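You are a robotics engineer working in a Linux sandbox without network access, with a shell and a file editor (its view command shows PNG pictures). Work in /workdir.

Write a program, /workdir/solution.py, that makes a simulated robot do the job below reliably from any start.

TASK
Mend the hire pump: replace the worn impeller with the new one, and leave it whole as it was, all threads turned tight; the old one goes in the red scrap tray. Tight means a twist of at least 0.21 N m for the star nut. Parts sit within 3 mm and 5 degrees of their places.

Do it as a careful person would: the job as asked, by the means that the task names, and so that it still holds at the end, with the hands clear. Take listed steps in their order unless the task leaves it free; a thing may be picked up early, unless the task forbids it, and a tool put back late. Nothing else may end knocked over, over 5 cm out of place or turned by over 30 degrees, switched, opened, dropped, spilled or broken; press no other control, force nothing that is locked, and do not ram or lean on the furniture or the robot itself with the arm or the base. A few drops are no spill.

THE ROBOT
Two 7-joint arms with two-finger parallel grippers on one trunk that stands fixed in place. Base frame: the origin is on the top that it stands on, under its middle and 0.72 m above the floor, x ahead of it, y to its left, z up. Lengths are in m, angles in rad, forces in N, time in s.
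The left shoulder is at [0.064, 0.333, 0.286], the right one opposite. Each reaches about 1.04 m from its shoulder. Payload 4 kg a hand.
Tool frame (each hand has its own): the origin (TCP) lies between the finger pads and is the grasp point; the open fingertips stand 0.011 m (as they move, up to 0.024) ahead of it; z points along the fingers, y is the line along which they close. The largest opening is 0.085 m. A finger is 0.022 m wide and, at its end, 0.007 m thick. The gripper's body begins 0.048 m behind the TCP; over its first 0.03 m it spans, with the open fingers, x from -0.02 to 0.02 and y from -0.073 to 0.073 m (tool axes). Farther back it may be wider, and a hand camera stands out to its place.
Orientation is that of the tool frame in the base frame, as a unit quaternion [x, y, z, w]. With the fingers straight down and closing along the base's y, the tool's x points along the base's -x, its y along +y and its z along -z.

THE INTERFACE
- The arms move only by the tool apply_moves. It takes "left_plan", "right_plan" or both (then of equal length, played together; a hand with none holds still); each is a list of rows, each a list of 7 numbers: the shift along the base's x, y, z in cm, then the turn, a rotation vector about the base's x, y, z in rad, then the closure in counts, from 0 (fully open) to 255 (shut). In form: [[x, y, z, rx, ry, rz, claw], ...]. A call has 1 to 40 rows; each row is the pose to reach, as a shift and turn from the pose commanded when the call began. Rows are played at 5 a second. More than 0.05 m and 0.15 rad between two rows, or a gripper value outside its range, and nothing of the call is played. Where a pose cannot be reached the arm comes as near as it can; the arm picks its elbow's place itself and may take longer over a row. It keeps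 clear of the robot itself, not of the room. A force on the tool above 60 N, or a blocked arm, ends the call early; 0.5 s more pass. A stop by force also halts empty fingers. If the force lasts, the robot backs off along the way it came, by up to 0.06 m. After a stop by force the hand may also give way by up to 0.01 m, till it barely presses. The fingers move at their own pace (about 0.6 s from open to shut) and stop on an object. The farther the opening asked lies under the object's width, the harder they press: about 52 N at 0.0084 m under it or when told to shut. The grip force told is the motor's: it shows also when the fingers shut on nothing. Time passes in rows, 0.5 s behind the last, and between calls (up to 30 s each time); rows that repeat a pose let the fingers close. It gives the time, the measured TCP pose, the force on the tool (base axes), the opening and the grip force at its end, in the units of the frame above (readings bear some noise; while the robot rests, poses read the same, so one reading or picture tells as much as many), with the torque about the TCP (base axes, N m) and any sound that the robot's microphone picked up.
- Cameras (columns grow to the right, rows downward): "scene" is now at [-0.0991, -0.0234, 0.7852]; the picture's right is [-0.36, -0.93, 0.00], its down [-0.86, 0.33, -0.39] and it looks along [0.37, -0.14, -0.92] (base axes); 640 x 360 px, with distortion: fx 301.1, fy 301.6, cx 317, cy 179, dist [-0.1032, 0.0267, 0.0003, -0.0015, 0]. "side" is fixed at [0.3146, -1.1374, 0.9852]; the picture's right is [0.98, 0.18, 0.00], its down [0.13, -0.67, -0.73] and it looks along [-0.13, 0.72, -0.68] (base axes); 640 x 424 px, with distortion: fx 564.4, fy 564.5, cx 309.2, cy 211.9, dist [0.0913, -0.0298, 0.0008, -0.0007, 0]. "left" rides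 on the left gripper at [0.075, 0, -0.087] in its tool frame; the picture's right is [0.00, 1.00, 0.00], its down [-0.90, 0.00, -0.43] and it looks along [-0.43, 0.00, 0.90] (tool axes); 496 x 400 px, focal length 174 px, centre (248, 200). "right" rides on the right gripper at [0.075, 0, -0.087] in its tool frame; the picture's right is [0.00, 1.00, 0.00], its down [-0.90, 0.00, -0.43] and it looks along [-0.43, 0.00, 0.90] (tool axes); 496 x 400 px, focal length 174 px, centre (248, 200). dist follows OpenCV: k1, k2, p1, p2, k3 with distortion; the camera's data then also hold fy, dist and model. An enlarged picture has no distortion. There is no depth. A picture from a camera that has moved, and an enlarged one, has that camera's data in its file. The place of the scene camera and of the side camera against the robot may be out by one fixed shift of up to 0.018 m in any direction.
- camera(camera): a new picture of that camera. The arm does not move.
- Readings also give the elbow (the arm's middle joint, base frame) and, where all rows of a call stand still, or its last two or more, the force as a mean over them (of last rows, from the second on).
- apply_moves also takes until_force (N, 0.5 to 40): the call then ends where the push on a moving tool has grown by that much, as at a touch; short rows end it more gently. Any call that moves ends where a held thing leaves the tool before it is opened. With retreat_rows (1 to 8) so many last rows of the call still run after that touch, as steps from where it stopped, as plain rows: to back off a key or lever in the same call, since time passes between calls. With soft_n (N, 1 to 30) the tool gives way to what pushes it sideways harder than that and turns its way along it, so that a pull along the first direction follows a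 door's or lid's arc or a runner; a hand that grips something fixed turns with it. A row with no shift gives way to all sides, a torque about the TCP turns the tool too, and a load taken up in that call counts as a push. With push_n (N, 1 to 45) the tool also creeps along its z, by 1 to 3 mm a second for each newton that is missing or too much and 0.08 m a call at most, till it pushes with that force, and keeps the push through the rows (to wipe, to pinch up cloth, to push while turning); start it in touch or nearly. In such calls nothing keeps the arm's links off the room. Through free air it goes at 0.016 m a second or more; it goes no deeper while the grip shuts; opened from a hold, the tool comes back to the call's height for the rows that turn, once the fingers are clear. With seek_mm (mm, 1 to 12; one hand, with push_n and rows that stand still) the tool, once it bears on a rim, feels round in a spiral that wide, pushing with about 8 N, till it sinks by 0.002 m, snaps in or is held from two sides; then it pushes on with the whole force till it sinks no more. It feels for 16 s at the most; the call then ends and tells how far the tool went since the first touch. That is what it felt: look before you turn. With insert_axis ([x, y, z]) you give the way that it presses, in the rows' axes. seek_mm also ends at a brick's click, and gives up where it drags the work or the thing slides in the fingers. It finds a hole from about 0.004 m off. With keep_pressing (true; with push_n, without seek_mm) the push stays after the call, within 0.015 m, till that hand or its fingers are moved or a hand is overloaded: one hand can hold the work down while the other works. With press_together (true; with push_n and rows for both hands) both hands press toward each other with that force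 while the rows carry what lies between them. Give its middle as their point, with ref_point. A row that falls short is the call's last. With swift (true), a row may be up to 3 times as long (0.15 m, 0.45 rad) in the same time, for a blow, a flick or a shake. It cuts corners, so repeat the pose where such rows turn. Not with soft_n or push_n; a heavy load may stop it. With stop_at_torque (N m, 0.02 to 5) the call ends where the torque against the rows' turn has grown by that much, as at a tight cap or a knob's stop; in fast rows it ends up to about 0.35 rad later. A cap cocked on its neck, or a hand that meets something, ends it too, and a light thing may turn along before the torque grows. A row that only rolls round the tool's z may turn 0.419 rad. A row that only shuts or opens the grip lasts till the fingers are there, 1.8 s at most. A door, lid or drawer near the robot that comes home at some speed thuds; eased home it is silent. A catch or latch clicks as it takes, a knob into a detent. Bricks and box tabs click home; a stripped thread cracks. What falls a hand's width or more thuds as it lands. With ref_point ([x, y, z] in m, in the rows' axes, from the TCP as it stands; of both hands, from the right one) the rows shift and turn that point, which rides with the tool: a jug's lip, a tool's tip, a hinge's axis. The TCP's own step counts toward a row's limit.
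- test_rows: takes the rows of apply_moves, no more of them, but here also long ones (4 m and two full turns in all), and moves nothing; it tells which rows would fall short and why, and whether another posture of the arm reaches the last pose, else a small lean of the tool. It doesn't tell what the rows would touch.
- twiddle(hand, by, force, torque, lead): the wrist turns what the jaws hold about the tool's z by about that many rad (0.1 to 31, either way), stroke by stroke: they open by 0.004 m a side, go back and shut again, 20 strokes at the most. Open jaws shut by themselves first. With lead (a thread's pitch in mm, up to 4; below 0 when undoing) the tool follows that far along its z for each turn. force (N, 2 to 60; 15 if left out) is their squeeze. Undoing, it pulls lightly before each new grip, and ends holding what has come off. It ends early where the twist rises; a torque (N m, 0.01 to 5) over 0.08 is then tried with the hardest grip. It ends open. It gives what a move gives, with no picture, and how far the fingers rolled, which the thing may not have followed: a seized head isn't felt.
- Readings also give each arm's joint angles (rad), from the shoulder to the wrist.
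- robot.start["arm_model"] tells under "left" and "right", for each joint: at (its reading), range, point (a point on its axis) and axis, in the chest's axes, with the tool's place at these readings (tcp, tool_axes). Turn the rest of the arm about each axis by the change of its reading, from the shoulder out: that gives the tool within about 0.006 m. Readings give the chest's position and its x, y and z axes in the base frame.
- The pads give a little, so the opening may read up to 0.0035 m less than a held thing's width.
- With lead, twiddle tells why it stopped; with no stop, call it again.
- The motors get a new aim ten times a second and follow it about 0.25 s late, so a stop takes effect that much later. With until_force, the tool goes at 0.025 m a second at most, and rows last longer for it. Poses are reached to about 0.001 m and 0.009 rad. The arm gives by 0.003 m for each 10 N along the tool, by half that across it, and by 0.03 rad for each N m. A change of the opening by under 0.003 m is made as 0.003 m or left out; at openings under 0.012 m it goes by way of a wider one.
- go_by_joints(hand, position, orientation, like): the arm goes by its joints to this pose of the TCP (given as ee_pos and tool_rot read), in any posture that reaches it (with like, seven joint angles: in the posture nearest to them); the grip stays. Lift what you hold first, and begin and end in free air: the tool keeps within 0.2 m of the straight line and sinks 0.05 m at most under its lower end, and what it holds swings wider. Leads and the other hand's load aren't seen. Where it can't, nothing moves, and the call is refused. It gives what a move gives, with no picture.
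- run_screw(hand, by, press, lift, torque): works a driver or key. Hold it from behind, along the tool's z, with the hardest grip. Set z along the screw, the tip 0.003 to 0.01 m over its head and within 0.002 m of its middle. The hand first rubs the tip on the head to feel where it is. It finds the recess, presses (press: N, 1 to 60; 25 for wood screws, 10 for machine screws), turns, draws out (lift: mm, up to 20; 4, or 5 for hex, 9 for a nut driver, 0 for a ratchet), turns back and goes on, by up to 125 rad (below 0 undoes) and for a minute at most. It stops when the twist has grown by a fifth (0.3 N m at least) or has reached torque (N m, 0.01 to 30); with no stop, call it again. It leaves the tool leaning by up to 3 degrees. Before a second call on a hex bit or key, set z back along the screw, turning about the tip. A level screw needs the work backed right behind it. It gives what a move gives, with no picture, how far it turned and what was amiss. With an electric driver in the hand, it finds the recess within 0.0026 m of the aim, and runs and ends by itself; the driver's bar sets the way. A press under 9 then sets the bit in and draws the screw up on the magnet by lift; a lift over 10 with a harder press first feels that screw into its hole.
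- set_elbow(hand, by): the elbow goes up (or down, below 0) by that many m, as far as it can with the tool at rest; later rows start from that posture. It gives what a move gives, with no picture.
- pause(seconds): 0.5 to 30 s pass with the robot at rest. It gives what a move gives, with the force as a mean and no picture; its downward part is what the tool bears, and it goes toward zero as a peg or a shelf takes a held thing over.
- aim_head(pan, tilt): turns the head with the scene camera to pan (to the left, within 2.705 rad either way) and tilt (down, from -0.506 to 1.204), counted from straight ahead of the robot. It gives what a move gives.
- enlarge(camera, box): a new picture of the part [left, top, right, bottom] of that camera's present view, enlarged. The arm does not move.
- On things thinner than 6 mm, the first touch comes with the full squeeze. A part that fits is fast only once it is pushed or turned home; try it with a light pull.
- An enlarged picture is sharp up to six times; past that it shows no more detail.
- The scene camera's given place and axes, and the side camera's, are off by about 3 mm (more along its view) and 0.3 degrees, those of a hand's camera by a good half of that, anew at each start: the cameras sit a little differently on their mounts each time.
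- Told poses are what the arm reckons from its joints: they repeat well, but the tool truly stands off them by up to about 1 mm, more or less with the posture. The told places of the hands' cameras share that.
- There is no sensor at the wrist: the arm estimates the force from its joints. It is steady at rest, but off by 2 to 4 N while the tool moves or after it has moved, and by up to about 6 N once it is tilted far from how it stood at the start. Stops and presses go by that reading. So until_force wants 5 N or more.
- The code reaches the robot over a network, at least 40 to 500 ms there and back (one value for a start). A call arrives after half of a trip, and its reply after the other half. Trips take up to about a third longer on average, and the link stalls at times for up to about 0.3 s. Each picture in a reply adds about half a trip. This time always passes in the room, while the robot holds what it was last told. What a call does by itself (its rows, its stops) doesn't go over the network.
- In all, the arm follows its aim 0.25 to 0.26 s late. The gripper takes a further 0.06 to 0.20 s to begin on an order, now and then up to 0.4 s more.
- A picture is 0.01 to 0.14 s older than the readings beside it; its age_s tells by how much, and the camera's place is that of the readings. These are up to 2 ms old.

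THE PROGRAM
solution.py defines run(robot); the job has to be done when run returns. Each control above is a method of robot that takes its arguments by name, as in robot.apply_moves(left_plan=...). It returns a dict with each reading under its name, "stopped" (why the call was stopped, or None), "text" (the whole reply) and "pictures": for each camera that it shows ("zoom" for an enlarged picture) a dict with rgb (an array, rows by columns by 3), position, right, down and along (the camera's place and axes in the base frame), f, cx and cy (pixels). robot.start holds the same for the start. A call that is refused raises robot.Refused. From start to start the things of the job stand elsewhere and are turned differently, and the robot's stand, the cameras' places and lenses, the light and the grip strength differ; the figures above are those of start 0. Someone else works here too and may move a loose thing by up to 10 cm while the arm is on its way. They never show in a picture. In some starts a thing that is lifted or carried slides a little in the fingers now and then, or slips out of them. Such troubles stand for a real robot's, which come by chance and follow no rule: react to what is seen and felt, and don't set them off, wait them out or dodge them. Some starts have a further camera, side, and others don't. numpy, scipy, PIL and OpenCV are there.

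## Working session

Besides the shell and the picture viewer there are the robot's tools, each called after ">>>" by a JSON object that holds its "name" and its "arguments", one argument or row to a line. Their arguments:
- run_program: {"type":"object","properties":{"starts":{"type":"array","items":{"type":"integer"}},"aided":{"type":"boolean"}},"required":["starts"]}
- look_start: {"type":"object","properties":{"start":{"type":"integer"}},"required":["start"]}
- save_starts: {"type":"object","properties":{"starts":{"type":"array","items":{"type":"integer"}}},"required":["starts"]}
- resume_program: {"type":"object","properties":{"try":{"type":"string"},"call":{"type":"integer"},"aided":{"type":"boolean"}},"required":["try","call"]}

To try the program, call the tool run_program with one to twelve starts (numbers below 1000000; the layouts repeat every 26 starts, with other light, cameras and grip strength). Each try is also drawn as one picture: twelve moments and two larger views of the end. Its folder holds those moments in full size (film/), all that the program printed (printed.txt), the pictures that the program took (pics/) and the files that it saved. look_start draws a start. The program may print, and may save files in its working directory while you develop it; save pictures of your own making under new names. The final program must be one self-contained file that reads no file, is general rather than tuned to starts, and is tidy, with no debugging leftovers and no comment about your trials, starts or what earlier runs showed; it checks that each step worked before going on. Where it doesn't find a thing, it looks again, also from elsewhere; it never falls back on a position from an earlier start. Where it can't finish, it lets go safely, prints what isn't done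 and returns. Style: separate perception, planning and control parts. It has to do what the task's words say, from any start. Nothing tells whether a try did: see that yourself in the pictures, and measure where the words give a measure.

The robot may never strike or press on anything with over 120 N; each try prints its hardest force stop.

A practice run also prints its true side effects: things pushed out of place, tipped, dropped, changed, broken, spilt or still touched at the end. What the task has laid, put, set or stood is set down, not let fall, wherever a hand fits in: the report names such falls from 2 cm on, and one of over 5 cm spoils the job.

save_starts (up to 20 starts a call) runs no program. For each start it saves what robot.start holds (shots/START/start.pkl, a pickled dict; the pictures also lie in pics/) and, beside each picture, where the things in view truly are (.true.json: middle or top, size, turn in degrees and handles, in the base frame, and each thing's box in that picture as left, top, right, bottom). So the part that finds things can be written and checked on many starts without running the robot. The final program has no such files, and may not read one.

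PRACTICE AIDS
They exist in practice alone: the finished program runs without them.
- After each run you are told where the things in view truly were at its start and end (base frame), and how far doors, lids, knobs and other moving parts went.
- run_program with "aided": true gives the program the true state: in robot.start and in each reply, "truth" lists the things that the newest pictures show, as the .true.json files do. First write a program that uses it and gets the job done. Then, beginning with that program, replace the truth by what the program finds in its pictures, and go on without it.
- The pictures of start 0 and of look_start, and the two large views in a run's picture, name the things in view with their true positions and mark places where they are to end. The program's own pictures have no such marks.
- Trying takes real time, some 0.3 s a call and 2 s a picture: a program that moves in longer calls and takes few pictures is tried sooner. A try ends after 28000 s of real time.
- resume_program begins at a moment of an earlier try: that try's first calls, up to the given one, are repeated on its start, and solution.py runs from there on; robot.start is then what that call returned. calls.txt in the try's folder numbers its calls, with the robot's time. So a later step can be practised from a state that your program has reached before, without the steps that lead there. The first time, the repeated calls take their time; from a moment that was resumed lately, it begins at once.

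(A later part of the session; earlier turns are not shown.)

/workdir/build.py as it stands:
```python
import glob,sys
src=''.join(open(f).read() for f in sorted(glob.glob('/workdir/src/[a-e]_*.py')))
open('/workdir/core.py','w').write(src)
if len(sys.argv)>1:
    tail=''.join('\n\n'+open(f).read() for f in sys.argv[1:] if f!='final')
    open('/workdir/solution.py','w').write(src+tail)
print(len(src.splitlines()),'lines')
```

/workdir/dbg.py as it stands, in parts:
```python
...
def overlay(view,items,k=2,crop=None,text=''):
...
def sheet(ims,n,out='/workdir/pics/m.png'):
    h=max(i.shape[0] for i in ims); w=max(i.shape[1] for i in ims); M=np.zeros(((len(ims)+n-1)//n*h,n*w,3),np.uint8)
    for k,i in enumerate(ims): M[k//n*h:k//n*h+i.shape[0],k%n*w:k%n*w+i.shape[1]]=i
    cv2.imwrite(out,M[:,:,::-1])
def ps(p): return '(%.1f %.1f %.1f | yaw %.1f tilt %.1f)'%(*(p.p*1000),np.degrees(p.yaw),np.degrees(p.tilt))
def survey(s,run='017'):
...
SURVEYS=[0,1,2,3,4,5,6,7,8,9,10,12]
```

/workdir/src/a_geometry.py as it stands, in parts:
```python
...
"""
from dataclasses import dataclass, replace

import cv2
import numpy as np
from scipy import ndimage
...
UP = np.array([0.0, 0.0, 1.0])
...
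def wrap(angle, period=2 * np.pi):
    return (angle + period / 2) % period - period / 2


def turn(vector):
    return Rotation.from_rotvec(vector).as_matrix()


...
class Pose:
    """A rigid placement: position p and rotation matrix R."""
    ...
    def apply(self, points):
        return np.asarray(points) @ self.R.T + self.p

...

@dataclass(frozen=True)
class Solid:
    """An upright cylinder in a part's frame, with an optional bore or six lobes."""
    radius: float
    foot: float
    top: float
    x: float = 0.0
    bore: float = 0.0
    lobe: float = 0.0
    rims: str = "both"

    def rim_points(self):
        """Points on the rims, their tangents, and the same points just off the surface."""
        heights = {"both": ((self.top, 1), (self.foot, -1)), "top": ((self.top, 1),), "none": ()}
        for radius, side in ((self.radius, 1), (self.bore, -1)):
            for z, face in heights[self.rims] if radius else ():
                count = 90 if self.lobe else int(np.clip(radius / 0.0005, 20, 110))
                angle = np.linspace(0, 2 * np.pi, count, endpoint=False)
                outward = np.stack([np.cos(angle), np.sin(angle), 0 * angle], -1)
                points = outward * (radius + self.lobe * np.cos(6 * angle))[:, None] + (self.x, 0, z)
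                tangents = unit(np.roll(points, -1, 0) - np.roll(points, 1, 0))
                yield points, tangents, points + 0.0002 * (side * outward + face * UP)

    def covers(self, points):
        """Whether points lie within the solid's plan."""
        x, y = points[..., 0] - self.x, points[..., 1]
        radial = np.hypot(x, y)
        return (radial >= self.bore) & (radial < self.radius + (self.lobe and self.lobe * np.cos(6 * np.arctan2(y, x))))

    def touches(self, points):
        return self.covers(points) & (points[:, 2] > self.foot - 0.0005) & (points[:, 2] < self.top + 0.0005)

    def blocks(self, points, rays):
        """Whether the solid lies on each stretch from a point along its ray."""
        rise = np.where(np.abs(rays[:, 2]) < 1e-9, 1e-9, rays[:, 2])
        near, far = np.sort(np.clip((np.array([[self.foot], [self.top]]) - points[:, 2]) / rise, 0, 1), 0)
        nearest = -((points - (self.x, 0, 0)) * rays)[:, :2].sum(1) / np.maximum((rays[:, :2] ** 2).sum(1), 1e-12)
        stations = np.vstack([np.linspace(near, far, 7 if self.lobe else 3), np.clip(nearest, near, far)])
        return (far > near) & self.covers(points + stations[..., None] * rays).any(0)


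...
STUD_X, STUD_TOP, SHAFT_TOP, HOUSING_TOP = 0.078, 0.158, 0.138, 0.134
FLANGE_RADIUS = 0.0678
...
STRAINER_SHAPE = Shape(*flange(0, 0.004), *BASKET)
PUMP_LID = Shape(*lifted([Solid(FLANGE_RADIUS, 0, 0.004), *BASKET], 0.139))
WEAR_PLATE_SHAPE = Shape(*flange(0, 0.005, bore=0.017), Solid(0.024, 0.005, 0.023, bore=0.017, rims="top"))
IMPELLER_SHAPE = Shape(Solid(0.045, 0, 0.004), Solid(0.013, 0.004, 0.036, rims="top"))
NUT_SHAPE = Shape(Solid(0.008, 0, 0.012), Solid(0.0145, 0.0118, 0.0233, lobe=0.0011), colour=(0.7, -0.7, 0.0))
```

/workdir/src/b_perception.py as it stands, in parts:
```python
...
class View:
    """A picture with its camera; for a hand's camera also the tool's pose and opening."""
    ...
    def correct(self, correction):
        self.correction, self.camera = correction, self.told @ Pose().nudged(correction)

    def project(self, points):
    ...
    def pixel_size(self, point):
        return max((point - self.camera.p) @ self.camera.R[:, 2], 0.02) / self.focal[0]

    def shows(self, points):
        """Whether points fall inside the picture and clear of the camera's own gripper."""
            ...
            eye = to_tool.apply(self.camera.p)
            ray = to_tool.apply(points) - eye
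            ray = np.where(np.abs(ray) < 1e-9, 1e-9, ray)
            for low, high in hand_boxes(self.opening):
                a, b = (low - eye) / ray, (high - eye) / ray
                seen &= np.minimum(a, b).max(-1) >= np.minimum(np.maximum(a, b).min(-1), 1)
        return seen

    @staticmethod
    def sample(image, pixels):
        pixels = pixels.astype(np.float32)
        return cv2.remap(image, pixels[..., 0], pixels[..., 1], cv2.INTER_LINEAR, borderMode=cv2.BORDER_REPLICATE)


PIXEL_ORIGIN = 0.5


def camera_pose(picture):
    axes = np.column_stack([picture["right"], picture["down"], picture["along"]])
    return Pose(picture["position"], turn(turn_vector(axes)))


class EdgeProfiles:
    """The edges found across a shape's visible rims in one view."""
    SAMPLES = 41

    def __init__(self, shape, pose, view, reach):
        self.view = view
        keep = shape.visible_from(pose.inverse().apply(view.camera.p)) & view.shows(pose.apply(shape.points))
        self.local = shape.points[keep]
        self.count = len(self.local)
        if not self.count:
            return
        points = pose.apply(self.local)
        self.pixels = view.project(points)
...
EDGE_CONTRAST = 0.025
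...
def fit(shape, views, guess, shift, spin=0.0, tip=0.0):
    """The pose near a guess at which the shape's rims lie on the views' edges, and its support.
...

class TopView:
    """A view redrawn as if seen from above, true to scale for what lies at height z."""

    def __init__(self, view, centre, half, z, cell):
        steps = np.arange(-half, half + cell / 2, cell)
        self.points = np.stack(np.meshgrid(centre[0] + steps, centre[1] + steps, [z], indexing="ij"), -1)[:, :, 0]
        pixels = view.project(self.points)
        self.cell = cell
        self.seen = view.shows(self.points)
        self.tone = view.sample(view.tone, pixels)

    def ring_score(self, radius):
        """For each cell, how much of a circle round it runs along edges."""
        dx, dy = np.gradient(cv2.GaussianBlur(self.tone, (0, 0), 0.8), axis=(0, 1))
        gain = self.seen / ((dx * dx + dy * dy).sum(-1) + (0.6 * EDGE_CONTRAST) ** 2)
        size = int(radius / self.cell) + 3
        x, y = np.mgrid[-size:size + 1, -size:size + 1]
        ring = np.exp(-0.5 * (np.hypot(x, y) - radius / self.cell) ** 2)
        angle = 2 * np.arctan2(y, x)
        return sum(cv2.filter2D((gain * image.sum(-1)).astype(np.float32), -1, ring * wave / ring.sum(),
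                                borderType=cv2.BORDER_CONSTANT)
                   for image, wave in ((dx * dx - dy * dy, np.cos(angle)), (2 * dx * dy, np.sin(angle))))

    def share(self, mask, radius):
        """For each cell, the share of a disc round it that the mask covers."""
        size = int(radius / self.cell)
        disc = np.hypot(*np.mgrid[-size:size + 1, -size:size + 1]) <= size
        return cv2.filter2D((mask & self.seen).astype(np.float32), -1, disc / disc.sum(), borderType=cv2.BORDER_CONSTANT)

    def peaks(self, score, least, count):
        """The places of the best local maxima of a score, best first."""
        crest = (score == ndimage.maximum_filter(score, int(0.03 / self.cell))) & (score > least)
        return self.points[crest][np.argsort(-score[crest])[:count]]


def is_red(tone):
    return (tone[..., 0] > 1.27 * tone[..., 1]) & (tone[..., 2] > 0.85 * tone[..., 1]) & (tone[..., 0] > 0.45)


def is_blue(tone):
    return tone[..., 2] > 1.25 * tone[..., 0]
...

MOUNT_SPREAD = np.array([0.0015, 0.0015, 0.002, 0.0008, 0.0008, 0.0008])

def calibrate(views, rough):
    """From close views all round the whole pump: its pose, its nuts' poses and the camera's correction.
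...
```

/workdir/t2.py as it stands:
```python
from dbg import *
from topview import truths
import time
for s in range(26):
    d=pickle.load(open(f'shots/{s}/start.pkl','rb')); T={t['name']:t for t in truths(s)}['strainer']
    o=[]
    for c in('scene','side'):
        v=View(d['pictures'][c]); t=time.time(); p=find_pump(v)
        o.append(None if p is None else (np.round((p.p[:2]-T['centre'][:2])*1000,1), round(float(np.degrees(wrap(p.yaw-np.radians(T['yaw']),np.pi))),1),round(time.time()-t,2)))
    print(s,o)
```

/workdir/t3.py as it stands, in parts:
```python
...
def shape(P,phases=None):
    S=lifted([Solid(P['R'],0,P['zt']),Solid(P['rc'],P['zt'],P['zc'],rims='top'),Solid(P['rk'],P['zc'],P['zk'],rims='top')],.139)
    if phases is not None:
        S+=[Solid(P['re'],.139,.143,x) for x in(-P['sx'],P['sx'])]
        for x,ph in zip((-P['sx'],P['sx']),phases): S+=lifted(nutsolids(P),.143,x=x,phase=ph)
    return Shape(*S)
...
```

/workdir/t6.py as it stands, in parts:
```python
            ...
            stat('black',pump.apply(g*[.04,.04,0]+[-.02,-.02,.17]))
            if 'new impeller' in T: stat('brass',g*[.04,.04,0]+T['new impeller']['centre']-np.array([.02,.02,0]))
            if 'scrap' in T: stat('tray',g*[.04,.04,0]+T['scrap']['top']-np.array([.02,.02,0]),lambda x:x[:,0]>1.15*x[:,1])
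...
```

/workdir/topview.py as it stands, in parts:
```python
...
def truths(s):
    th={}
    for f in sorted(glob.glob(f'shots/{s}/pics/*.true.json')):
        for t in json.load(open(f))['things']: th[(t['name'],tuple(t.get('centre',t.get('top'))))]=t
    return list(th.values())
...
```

```bash
cd /workdir; python3 - <<'E'
s=open('src/a_geometry.py').read()
s+='''

@dataclass(frozen=True)
class Block:
    """An upright obstacle: a rectangle with these half-sides, grown by a radius, up to a height."""
    pose: Pose
    half: tuple
    radius: float
    top: float

    def gap(self, points):
        """Horizontal distance of points from it."""
        local = (points[..., :2] - self.pose.p[:2]) @ turn(self.pose.yaw * UP)[:2, :2]
        return np.linalg.norm(np.maximum(np.abs(local) - self.half, 0), axis=-1) - self.radius

    def distance(self, points):
        aside, above = self.gap(points), points[..., 2] - self.top
        return np.hypot(np.maximum(aside, 0), np.maximum(above, 0)) + np.minimum(np.maximum(aside, above), 0)


@dataclass(frozen=True)
class Kind:
    """What is known of one sort of part."""
    name: str
    shape: Shape
    colour: str
    disc: tuple         # radius and height of its widest round face
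    period: float       # the turn after which it looks the same, 0 if any
    grip_height: float  # of the TCP over its foot
    grip_width: float
    seat: float         # height of its foot in the pump
    entry: float        # height of its foot where it first meets its stud or shaft

    def blocks(self, pose):
        top = pose.p[2] + self.shape.height
        ears = [Block(pose, (STUD_X, 0), 0.014, pose.p[2] + 0.005)] if self.period == np.pi else []
        return [Block(pose, (0, 0), self.disc[0], top)] + ears


NUT = Kind("star nut", NUT_SHAPE, "red", (0.0155, 0.021), np.pi / 3, 0.029, 0.030, 0.143, STUD_TOP)
STRAINER = Kind("strainer", STRAINER_SHAPE, "black", (FLANGE_RADIUS, 0.004), np.pi, 0.058, 0.036, 0.139, STUD_TOP)
WEAR_PLATE = Kind("wear plate", WEAR_PLATE_SHAPE, "grey", (FLANGE_RADIUS, 0.005), np.pi, 0.031, 0.048, 0.134, STUD_TOP)
NEW_IMPELLER = Kind("new impeller", IMPELLER_SHAPE, "brass", (0.045, 0.004), 0.0, 0.046, 0.026, 0.114, SHAFT_TOP)
WORN_IMPELLER = replace(NEW_IMPELLER, name="worn impeller", colour="rust")
TRAY_HALF, TRAY_FLOOR, TRAY_RIM = (0.085, 0.07), 0.004, 0.03


def pump_blocks(pump):
    """Foot, foot tabs, body, stud bosses, basket and outlet (on either side) of the whole pump."""
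    return [Block(pump, (0.1, 0.085), 0, 0.015), Block(pump, (0.125, 0.012), 0, 0.02), Block(pump, (0, 0), 0.07, 0.134),
            Block(pump, (STUD_X, 0), 0.016, STUD_TOP), Block(pump, (0, 0.115), 0.02, 0.14)]
'''
s=s.replace('"""Foot, foot tabs, body, stud bosses, basket and outlet (on either side) of the whole pump."""','"""The pump\'s foot, foot tabs, body, studs and outlet (on either side)."""')
open('src/a_geometry.py','w').write(s)

s=open('src/b_perception.py').read()
a=s.index('class TopView'); b=s.index('MOUNT_SPREAD =')
s=s[:a]+'''class TopView:
    """A view redrawn as if seen from above, true to scale for what lies at height z."""

    def __init__(self, view, centre, half, z, cell):
        steps = np.arange(-half, half + cell / 2, cell)
        self.points = np.stack(np.meshgrid(centre[0] + steps, centre[1] + steps, [z], indexing="ij"), -1)[:, :, 0]
        self.view, self.cell = view, cell
        self.pixels = view.project(self.points)
        self.seen = view.shows(self.points)

    def mask(self, colour):
        return self.view.sample(self.view.mask(colour), self.pixels) * self.seen

    def grid(self, radius):
        size = int(radius / self.cell) + 3
        return np.mgrid[-size:size + 1, -size:size + 1] * self.cell

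    @staticmethod
    def mean_under(image, kernel):
        return cv2.filter2D(image.astype(np.float32), -1, kernel / np.abs(kernel).sum(), borderType=cv2.BORDER_CONSTANT)

    def share(self, colour, outer, inner=0.0):
        """For each cell, the share of a disc or ring round it that has the colour."""
        radial = np.hypot(*self.grid(outer))
        return self.mean_under(self.mask(colour), 1.0 * ((radial <= outer) & (radial >= inner)))

    def ring_score(self, radius):
        """For each cell, how much of a circle round it runs along edges."""
        dx, dy = np.gradient(cv2.GaussianBlur(self.view.sample(self.view.tone, self.pixels), (0, 0), 0.8), axis=(0, 1))
        gain = self.seen / ((dx * dx + dy * dy).sum(-1) + (0.6 * EDGE_CONTRAST) ** 2)
        x, y = self.grid(radius)
        ring, angle = np.exp(-0.5 * ((np.hypot(x, y) - radius) / self.cell) ** 2), 2 * np.arctan2(y, x)
        return 2 / np.pi * (self.mean_under(gain * (dx * dx - dy * dy).sum(-1), ring * np.cos(angle))
                            + self.mean_under(gain * (2 * dx * dy).sum(-1), ring * np.sin(angle)))

    def peaks(self, score, least, count):
        """The places of the best local maxima of a score, best first."""
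        crest = (score == ndimage.maximum_filter(score, int(0.025 / self.cell))) & (score > least)
        return self.points[crest][np.argsort(-score[crest])[:count]]


def circle(radius, z, count=24, x=0.0):
    angle = np.linspace(0, 2 * np.pi, count, endpoint=False)
    return np.stack([x + radius * np.cos(angle), radius * np.sin(angle), np.full(count, z)], -1)


def find_pump(view):
    """The pump's rough pose in a far view: a black disc between two red nuts, on a blue foot."""
    top = TopView(view, (0.2, 0.0), 0.8, 0.145, 0.003)
    best, best_score = None, 0.1
    for x, y, _ in top.peaks(top.share("black", 0.06) * (0.2 + top.ring_score(FLANGE_RADIUS)), 0.15, 12):
        poses = [Pose.level(x, y, 0, yaw) for yaw in np.arange(0, np.pi, 0.04)]
        red = [min(view.share("red", pose.apply(np.vstack([circle(r, 0.16, 10, side) for r in (0.005, 0.012)])))
                   for side in (-STUD_X, STUD_X)) for pose in poses]
        red = ndimage.gaussian_filter1d(red, 1.5, mode="wrap")
        pose = poses[red.argmax()]
        score = red.max() * min(1.0, 4 * view.share("blue", pose.apply(circle(0.08, 0.008, 48))))
        if score > best_score:
            best, best_score = pose, score
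    return best


def find_tray(views, near, reach):
    """The tray's pose: the place where a red rectangle of its size stands on bare wood."""
    best, best_score = None, 0.45
    for view in views:
        top = TopView(view, near, reach + 0.12, TRAY_RIM - 0.005, 0.004)
        red, wood = top.mask("red"), top.mask("wood")
        x, y = top.grid(0.14)
        for yaw in np.arange(0, np.pi, np.pi / 24):
            beyond = np.maximum(np.abs(x * np.cos(yaw) + y * np.sin(yaw)) - TRAY_HALF[0],
                                np.abs(y * np.cos(yaw) - x * np.sin(yaw)) - TRAY_HALF[1])
            score = (top.mean_under(red - 3 * wood, 1.0 * (beyond < 0))
                     - top.mean_under(red, 1.0 * ((beyond > 0) & (beyond < 0.02))))
            if score.max() > best_score:
                best_score = score.max()
                best = Pose.level(*top.points.reshape(-1, 3)[score.argmax()][:2], 0, yaw)
    return best


def measure(kind, views, guess, shift, spin=0.0, tip=0.0):
    """A part's pose near a guess, or None where the views do not show it there."""
    pose, support = fit(kind.shape, views, guess, shift, min(spin, kind.period / 2), tip)
    radius, height = kind.disc
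    face = pose.apply(np.vstack([circle(share * radius, height) for share in (0.55, 0.8)]))
    coloured = max(view.share(kind.colour, face, of_seen=True) for view in views)
    return pose if support > 0.38 and coloured > 0.45 else None


def locate(kind, view, near, reach, z=0.0):
    """The poses of the parts of a kind that stand upright at height z, within reach of a place."""
    radius, height = kind.disc
    cell = np.clip(view.pixel_size(near), reach / 200, radius / 5)
    top = TopView(view, near, reach + 1.6 * radius, z + height, cell)
    score = top.share(kind.colour, 0.85 * radius) * (0.3 + top.ring_score(radius))
    score *= 1 - top.share(kind.colour, 1.9 * radius, 1.5 * radius)
    found = [measure(kind, [view], Pose.level(x, y, z), (2 * cell + 0.002, 2 * cell + 0.002, 0), np.pi)
             for x, y, _ in top.peaks(score, 0.15, 4)]
    return [pose for pose in found if pose is not None]


class Bench:
    """Where the bench top is bare, and which space over it may be taken by things unknown."""
    CELL, LOW, HIGH = 0.01, np.array([-0.6, -0.9, 0.0]), np.array([0.9, 0.9, 0.28])

    def __init__(self, views, known, pump):
        axes = [np.arange(low, high + 1e-6, self.CELL) for low, high in zip(self.LOW, self.HIGH)]
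        points = np.stack(np.meshgrid(*axes, indexing="ij"), -1)
        self.points = points[:, :, 0]
        bare, hollow = np.zeros(points.shape[:2], bool), np.zeros(points.shape[:3], bool)
        for view in views:
            pixels = view.project(points)
            wood = cv2.morphologyEx(view.mask("wood"), cv2.MORPH_OPEN, np.ones((3, 3)))
            background = cv2.erode(cv2.morphologyEx(wood + view.mask("floor"), cv2.MORPH_CLOSE, np.ones((2, 2))), np.ones((5, 5)))
            bare |= view.sample(wood, pixels[:, :, 0], cv2.BORDER_CONSTANT) > 0.5
            hollow |= view.sample(background, pixels.reshape(len(pixels), -1, 2), cv2.BORDER_CONSTANT).reshape(hollow.shape) > 0.5
        explained = np.min([block.gap(self.points) for block in known], 0) < 0.02
        self.bare = self.top_round(pump, bare | explained)
        self.room = (ndimage.distance_transform_edt(self.bare) - 0.5) * self.CELL
        self.taken = self.grow(hollow, explained)
        self.clearance = (ndimage.distance_transform_edt(~self.taken) - 0.5) * self.CELL

    def top_round(self, pump, bare):
        """The connected bare area round the pump, with knots and stains filled in."""
        holes, _ = ndimage.label(~bare)
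        bare = bare | (np.bincount(holes.ravel()) <= 9)[holes]
        areas, _ = ndimage.label(ndimage.binary_opening(bare, iterations=2))
        return areas == areas[tuple(np.rint((pump.p - self.LOW)[:2] / self.CELL).astype(int))]

    def grow(self, hollow, explained):
        """Space that no view looked through and that rises, upright or leaning, from a covered patch of the top."""
        inside = np.zeros(self.bare.shape, np.uint8)
        cv2.fillConvexPoly(inside, cv2.convexHull(np.argwhere(self.bare)[:, ::-1].astype(np.int32)), 1)
        covered = ndimage.binary_erosion(inside, iterations=2) & ~explained & ~(self.bare & hollow[:, :, 0])
        taken = np.zeros(hollow.shape, bool)
        layer = ndimage.binary_opening(covered, np.ones((2, 2))) & ~ndimage.binary_erosion(self.bare, iterations=2)
        for level in range(hollow.shape[2]):
            taken[:, :, level] = layer = layer & ~hollow[:, :, level]
            if level % 3:
                layer = ndimage.binary_dilation(layer, np.ones((3, 3)) if level % 3 == 1 else None)
        return taken

    def lookup(self, grid, points):
        index = np.moveaxis((points - self.LOW)[..., :grid.ndim], -1, 0) / self.CELL
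        return ndimage.map_coordinates(grid, index, order=1, mode="nearest")

    def room_at(self, points):
        """How far the top is bare round each point."""
        return self.lookup(self.room, points)

    def distance(self, points):
        """How far each point is from space that may be taken."""
        return np.hypot(np.maximum(self.lookup(self.clearance, points), 0), np.maximum(points[..., 2] - self.HIGH[2], 0))


'''+s[b:]
s=s.replace('''    @staticmethod
    def sample(image, pixels):
        pixels = pixels.astype(np.float32)
        return cv2.remap(image, pixels[..., 0], pixels[..., 1], cv2.INTER_LINEAR, borderMode=cv2.BORDER_REPLICATE)
''','''    @staticmethod
    def sample(image, pixels, border=cv2.BORDER_REPLICATE):
        pixels = pixels.astype(np.float32)
        return cv2.remap(image, pixels[..., 0], pixels[..., 1], cv2.INTER_LINEAR, borderMode=border)

    @cached_property
    def hues(self):
        """Log ratios of red to green and of green to blue, and brightness, with the cast seen on wood taken out."""
        red, green, blue = np.log(cv2.GaussianBlur(self.tone, (0, 0), 0.7) + 1e-3).transpose(2, 0, 1)
        hues, cast = np.stack([red - green, green - blue], -1), np.zeros(2)
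        for width in (0.07, 0.04):
            wood = (np.abs(hues - WOOD_HUE - cast).max(-1) < width) & (green > np.log(0.6))
            if wood.mean() > 0.03:
                cast = np.clip(np.median(hues[wood], 0) - WOOD_HUE, -0.055, 0.055)
        return np.dstack([hues - cast, self.tone.max(-1)])

    def mask(self, colour):
        low, high = np.transpose(COLOURS[colour])
        return np.all((self.hues > low) & (self.hues < high), -1).astype(np.float32)

    def share(self, colour, points, of_seen=False):
        """The share of the points, or of those in view, that show a colour."""
        seen = self.shows(points)
        hues, (low, high) = self.sample(self.hues, self.project(points)[None])[0], np.transpose(COLOURS[colour])
        return np.sum(seen & np.all((hues > low) & (hues < high), -1)) / (max(seen.sum(), 8) if of_seen else len(points))
''')
s=s.replace('''PIXEL_ORIGIN = 0.5
''','''PIXEL_ORIGIN = 0.5
WOOD_HUE = np.array([0.096, 0.129])
COLOURS = {  # ranges of View.hues
    "wood": ((0.06, 0.145), (0.075, 0.23), (0.55, 1.1)),
    "floor": ((0.0, 0.16), (0.23, 3.0), (0.55, 1.1)),
    "red": ((0.24, 3.0), (-0.2, 0.17), (0.45, 1.1)),
    "blue": ((-3.0, -0.03), (-3.0, -0.12), (0.3, 1.1)),
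    "brass": ((0.02, 0.45), (0.24, 3.0), (0.3, 1.1)),
    "rust": ((0.04, 0.32), (-0.03, 0.24), (0.3, 0.78)),
    "black": ((-0.09, 0.07), (-0.16, 0.05), (0.0, 0.66)),
    "grey": ((-0.08, 0.055), (-0.15, 0.05), (0.52, 1.1)),
}
''')
open('src/b_perception.py','w').write(s)
s=open('src/a_geometry.py').read()
s=s.replace("from dataclasses import dataclass, replace\n","from dataclasses import dataclass, replace\nfrom functools import cached_property\nfrom itertools import islice, product\n")
open('src/a_geometry.py','w').write(s)
E
python3 build.py; python3 t2.py | awk '{print $0}' | grep -c None; cat > t7.py <<'E'
from dbg import *
from topview import truths
import time
ims=[]
for s in SURVEYS:
    st,V,T=survey(s); Z=[v for v in V if v.kind=='zoom']
    for t in truths(s): T.setdefault(t['name'],t)
    rough=find_pump(V[0]); pump,nuts,c=calibrate(Z,rough)
    H=[v for v in V if v.kind=='left']; S=[v for v in V if v.kind=='scene']
    for v in H: v.correct(c)
    t0=time.time()
    seen,sup=fit(PUMP_LID,[S[-1]],rough,(.008,.008,0)); sh=pump.p-seen.p
    for v in S: v.correct(np.array([*(sh@v.told.R),0,0,0]))
    use=[S[0],S[-1]]+H+[v for v in V if v.kind=='right']
    tray=find_tray([S[-1]]+H[1:],pump.p,0.5); t1=time.time()
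    imp=[locate(NEW_IMPELLER,v,pump.p,0.6) for v in [S[-1]]+H[1:]]; t2=time.time()
    ti=np.array(T['new impeller']['centre']); tt=T['scrap']
    print(s,'shift',np.round(sh*1000,1),round(sup,2),'tray',tray and (np.round((tray.p-tt['top'])[:2]*1000),round(np.degrees(wrap(tray.yaw-np.radians(tt['yaw']),np.pi)))),'imp',[[tuple(np.round((p.p-ti)[:2]*1000,1).tolist()) for p in L] for L in imp])
    known=pump_blocks(pump)+[Block(tray,TRAY_HALF,0,TRAY_RIM)]+NEW_IMPELLER.blocks(Pose([*ti[:2],0]))+[Block(Pose((.06,y,0)),(0,0),.05,.34) for y in(-.33,.33)]+[Block(Pose((.02,0,0)),(.025,0),.05,.12)]
    b=Bench(use,known,pump); t3=time.time()
    hgt=(b.taken*np.arange(1,b.taken.shape[2]+1)).max(-1)
    im=np.zeros(hgt.shape+(3,),np.uint8); im[b.bare]=(200,170,130); im[hgt>0]=cv2.applyColorMap((hgt*8).astype(np.uint8),cv2.COLORMAP_JET)[:,:,::-1][hgt>0]
    im[np.min([k.gap(b.points) for k in known],0)<0]=(90,90,90)
    im=cv2.resize(im[::-1,::-1],None,fx=2.6,fy=2.6,interpolation=cv2.INTER_NEAREST); px=lambda q:(int((.905-q[1])*260),int((.905-q[0])*260))
    if 'leaflet' in T:
        t=T['leaflet']; P=Pose.level(*t['centre'],np.radians(t['yaw']))
        cv2.polylines(im,[np.array([px(P.apply([i*.21,j*.0965,0])) for i,j in((1,1),(1,-1),(-1,-1),(-1,1))])],True,(255,255,255),1)
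    cv2.putText(im,'%d  %.1f %.1f %.1f'%(s,t1-t0,t2-t1,t3-t2),(5,20),0,.6,(255,255,255),1); ims.append(im)
sheet(ims,4)
E
python3 t7.py
```

```text
774 lines
0
0 shift [ 2.1 -3.3  0. ] 0.66 tray (array([2., 6.]), 0) imp [[(-1.7, 2.3)], [(-1.9, 0.3)], [(-1.9, 0.3)], [(-1.5, 0.3)], [], [], [(-1.4, 0.0)], [(-1.7, -0.1)]]
1 shift [ 6.5 -1.4  0. ] 0.71 tray (array([-2.,  1.]), 0) imp [[(-0.5, 1.1)], [(0.7, 0.4)], [(-0.4, 0.2)], [(1.0, -0.2)], [(-0.4, -1.1)], [(1.6, -0.9)], [(0.7, -0.5)], [(0.9, 0.6)]]
2 shift [ 1.7 -2.9  0. ] 0.58 tray (array([ 2., -2.]), 0) imp [[(-1.1, 1.8)], [(0.1, 0.4)], [(-0.6, 1.6)], [(0.2, -0.6)], [], [], [(0.4, 0.3)], [(-1.0, -0.1)]]
3 shift [-1.2 -4.7  0. ] 0.72 tray (array([-1.,  2.]), 0) imp [[(-2.7, -0.2)], [(-0.5, -0.6)], [(-0.5, -0.3)], [], [(-24.3, -704.9)], [(-0.4, 0.4)], [(-0.1, 0.1), (653.7, -601.4)]]
4 shift [2.1 1.8 0. ] 0.63 tray (array([-2., -2.]), 0) imp [[(-1.6, 2.2)], [(-0.6, 0.8)], [(-0.7, 5.2)], [(0.0, 0.3)], [], [(-0.7, 5.2)], [], [(0.5, 2.2)]]
5 shift [-0.5 10.   0. ] 0.61 tray (array([2., 2.]), 0) imp [[(0.7, 1.6), (-178.9, 345.7)], [(-1.2, -0.2)], [(-0.6, 0.7)], [(-0.4, 0.4)], [], [(-1.2, -0.5)], [(-0.9, 0.4)], [(-1.0, -0.3)]]
6 shift [-7.5  0.6  0. ] 0.7 tray (array([2., 2.]), 0) imp [[(-2.0, 1.6)], [(-0.5, -2.5)], [(-1.1, 0.4)], [(-1.1, 0.2)], [], [], [(0.3, -0.6)], [(-0.9, -1.9)]]
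7 shift [-12.   -7.8   0. ] 0.64 tray (array([-1.,  2.]), 0) imp [[(-3.2, 2.7), (392.8, -824.7)], [(-1.4, -0.1)], [(-0.9, -0.6), (-159.3, 356.3)], [(-0.8, -0.7)], [(-1.0, -0.4)], [(-0.4, -0.0), (-113.7, -749.3)], [(-1.3, 0.1)], [(-0.9, -0.9), (610.6, -609.3)]]
8 shift [-10.2  -5.    0. ] 0.68 tray (array([-0.,  2.]), 0) imp [[(-1.9, 1.6)], [(0.1, -1.2)], [(-0.7, 1.8), (-140.5, 391.5)], [(0.8, 0.4)], [(-0.8, -0.9)], [(-0.8, 0.5), (-15.0, -679.2)], [(1.4, -0.7)], [(-0.8, -0.9), (634.9, -577.6), (-95.7, -532.9)]]
9 shift [ 0.7 -1.7  0. ] 0.71 tray (array([-2., -2.]), 0) imp [[(2.9, -1.3)], [(0.5, -0.3), (-52.1, 884.9), (-73.5, 892.5)], [], [(1.2, 0.4)], [(-324.3, 487.9)], [(1.3, 1.7)], [(-0.7, 1.0)]]
10 shift [5.9 2.7 0. ] 0.68 tray (array([-1., -2.]), 0) imp [[(3.3, -1.8)], [(-9.3, 830.4), (-21.7, 839.1)], [(3.1, -1.5)], [], [], [(0.8, -1.8)], []]
12 shift [-6.5 -7.6  0. ] 0.68 tray (array([1., 3.]), 0) imp [[(-2.7, 2.7)], [(0.2, 3.6)], [(-0.1, 2.2)], [(-0.6, 1.3)], [(-1.0, 2.2)], [(-2.0, 2.9)], [(-0.1, 0.7)], [(-0.5, 1.1)]]
```

View /workdir/pics/m.png

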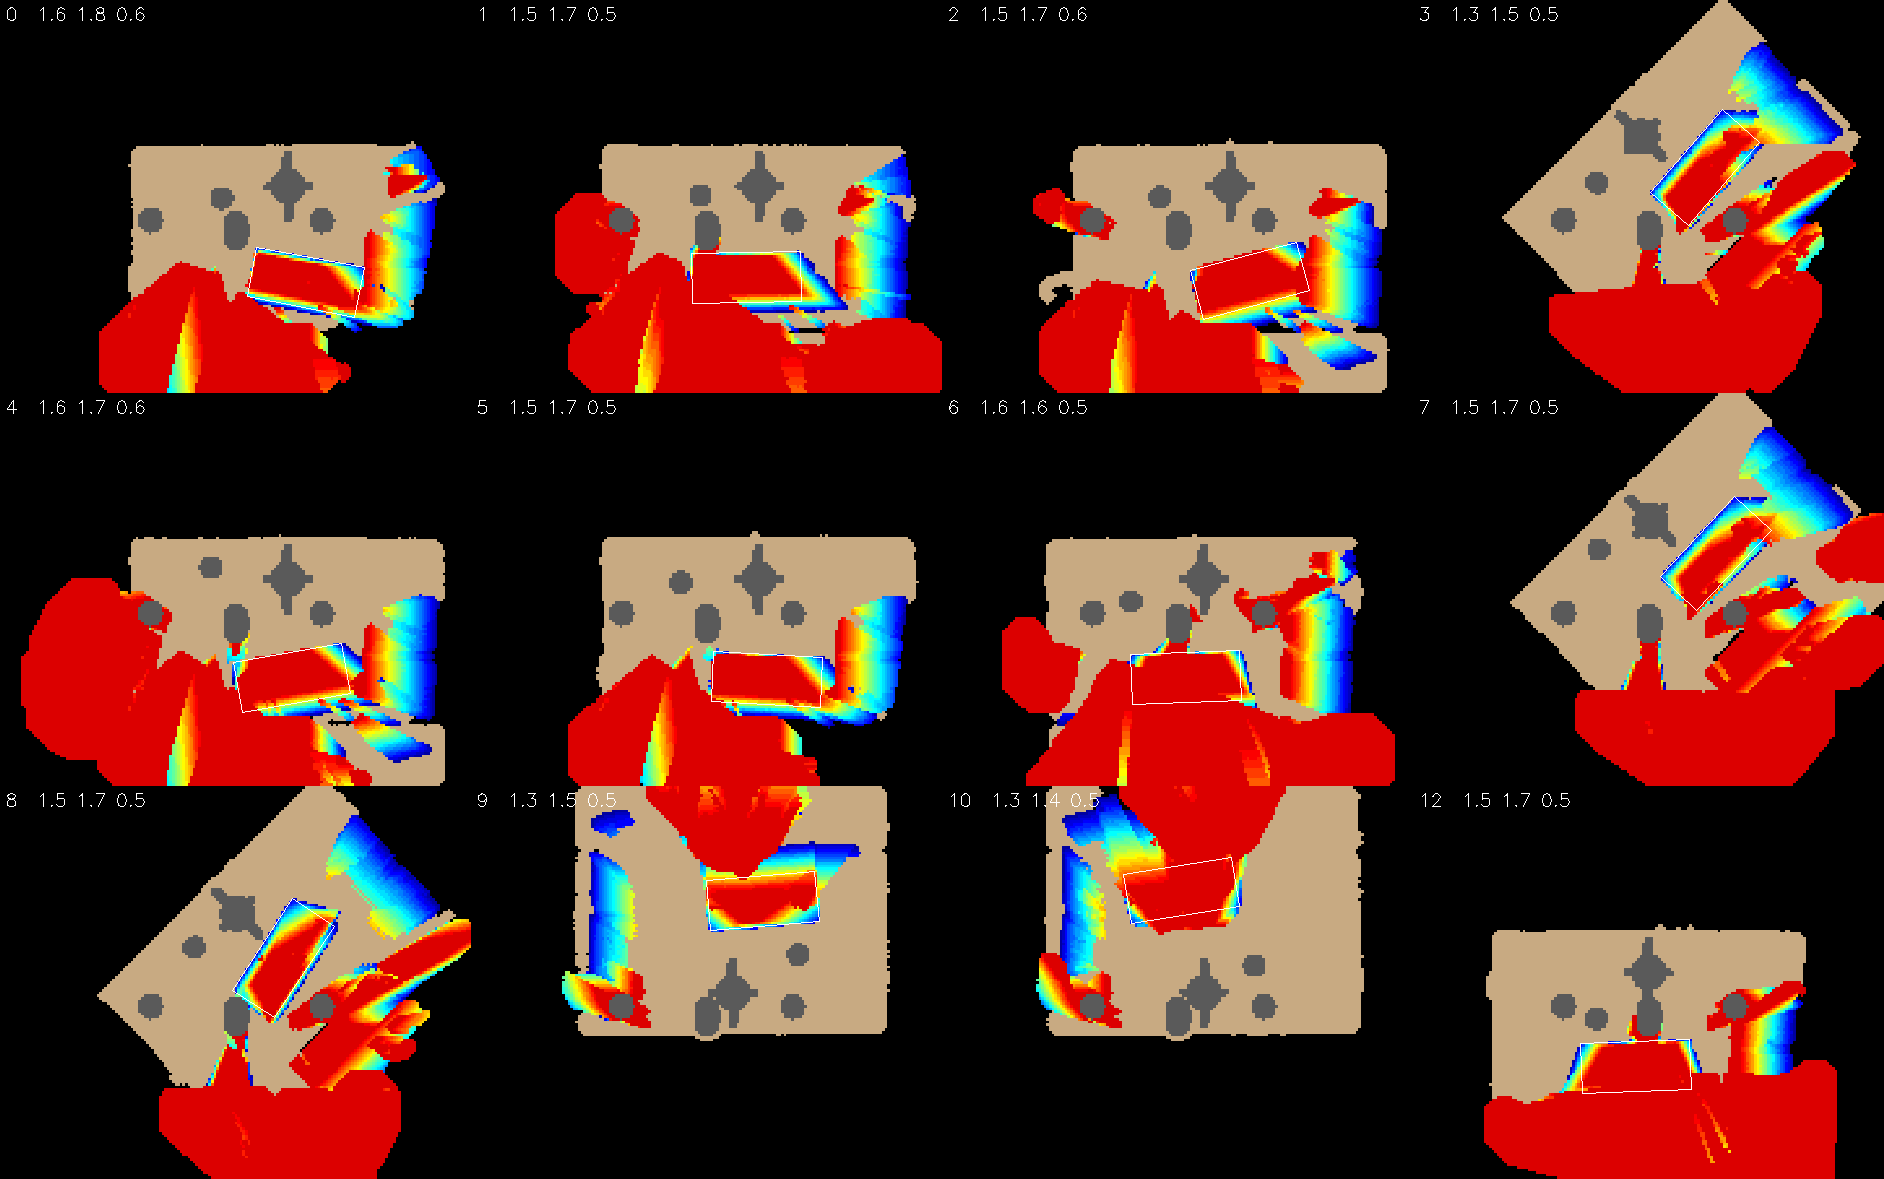

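```bash
cd /workdir; cat > t8.py <<'E'
from dbg import *
ims=[]
for s in (3,8,12,10):
    st,V,T=survey(s); Z=[v for v in V if v.kind=='zoom']
    pump,nuts,c=calibrate(Z,find_pump(V[0]))
    H=[v for v in V if v.kind in('left','zoom')][1:]
    for v in H: v.correct(c)
    g=Pose([*T['new impeller']['centre'][:2],0])
    H=[v for v in H if v.shows(g.apply(IMPELLER_SHAPE.points)).mean()>.9]
    H.sort(key=lambda v:v.pixel_size(g.p))
    p,sup=fit(IMPELLER_SHAPE,H,g,(.003,.003,0)); print(s,ps(p),sup,len(H))
    for v in H[:3]: ims.append(overlay(v,[(IMPELLER_SHAPE,p)],k=float(np.clip(v.pixel_size(g.p)/.00036,1,8)),crop=400))
sheet(ims,4)
E
python3 t8.py
```

```text
3 (203.6 199.3 0.0 | yaw 0.0 tilt 0.0) 0.7488132057970743 4
8 (285.9 158.6 0.0 | yaw 0.0 tilt 0.0) 0.6801963945070876 5
12 (11.3 203.0 0.0 | yaw 0.0 tilt 0.0) 0.7083588041125918 7
10 (217.3 -295.3 0.0 | yaw 0.0 tilt 0.0) 0.7017849033039509 4
```

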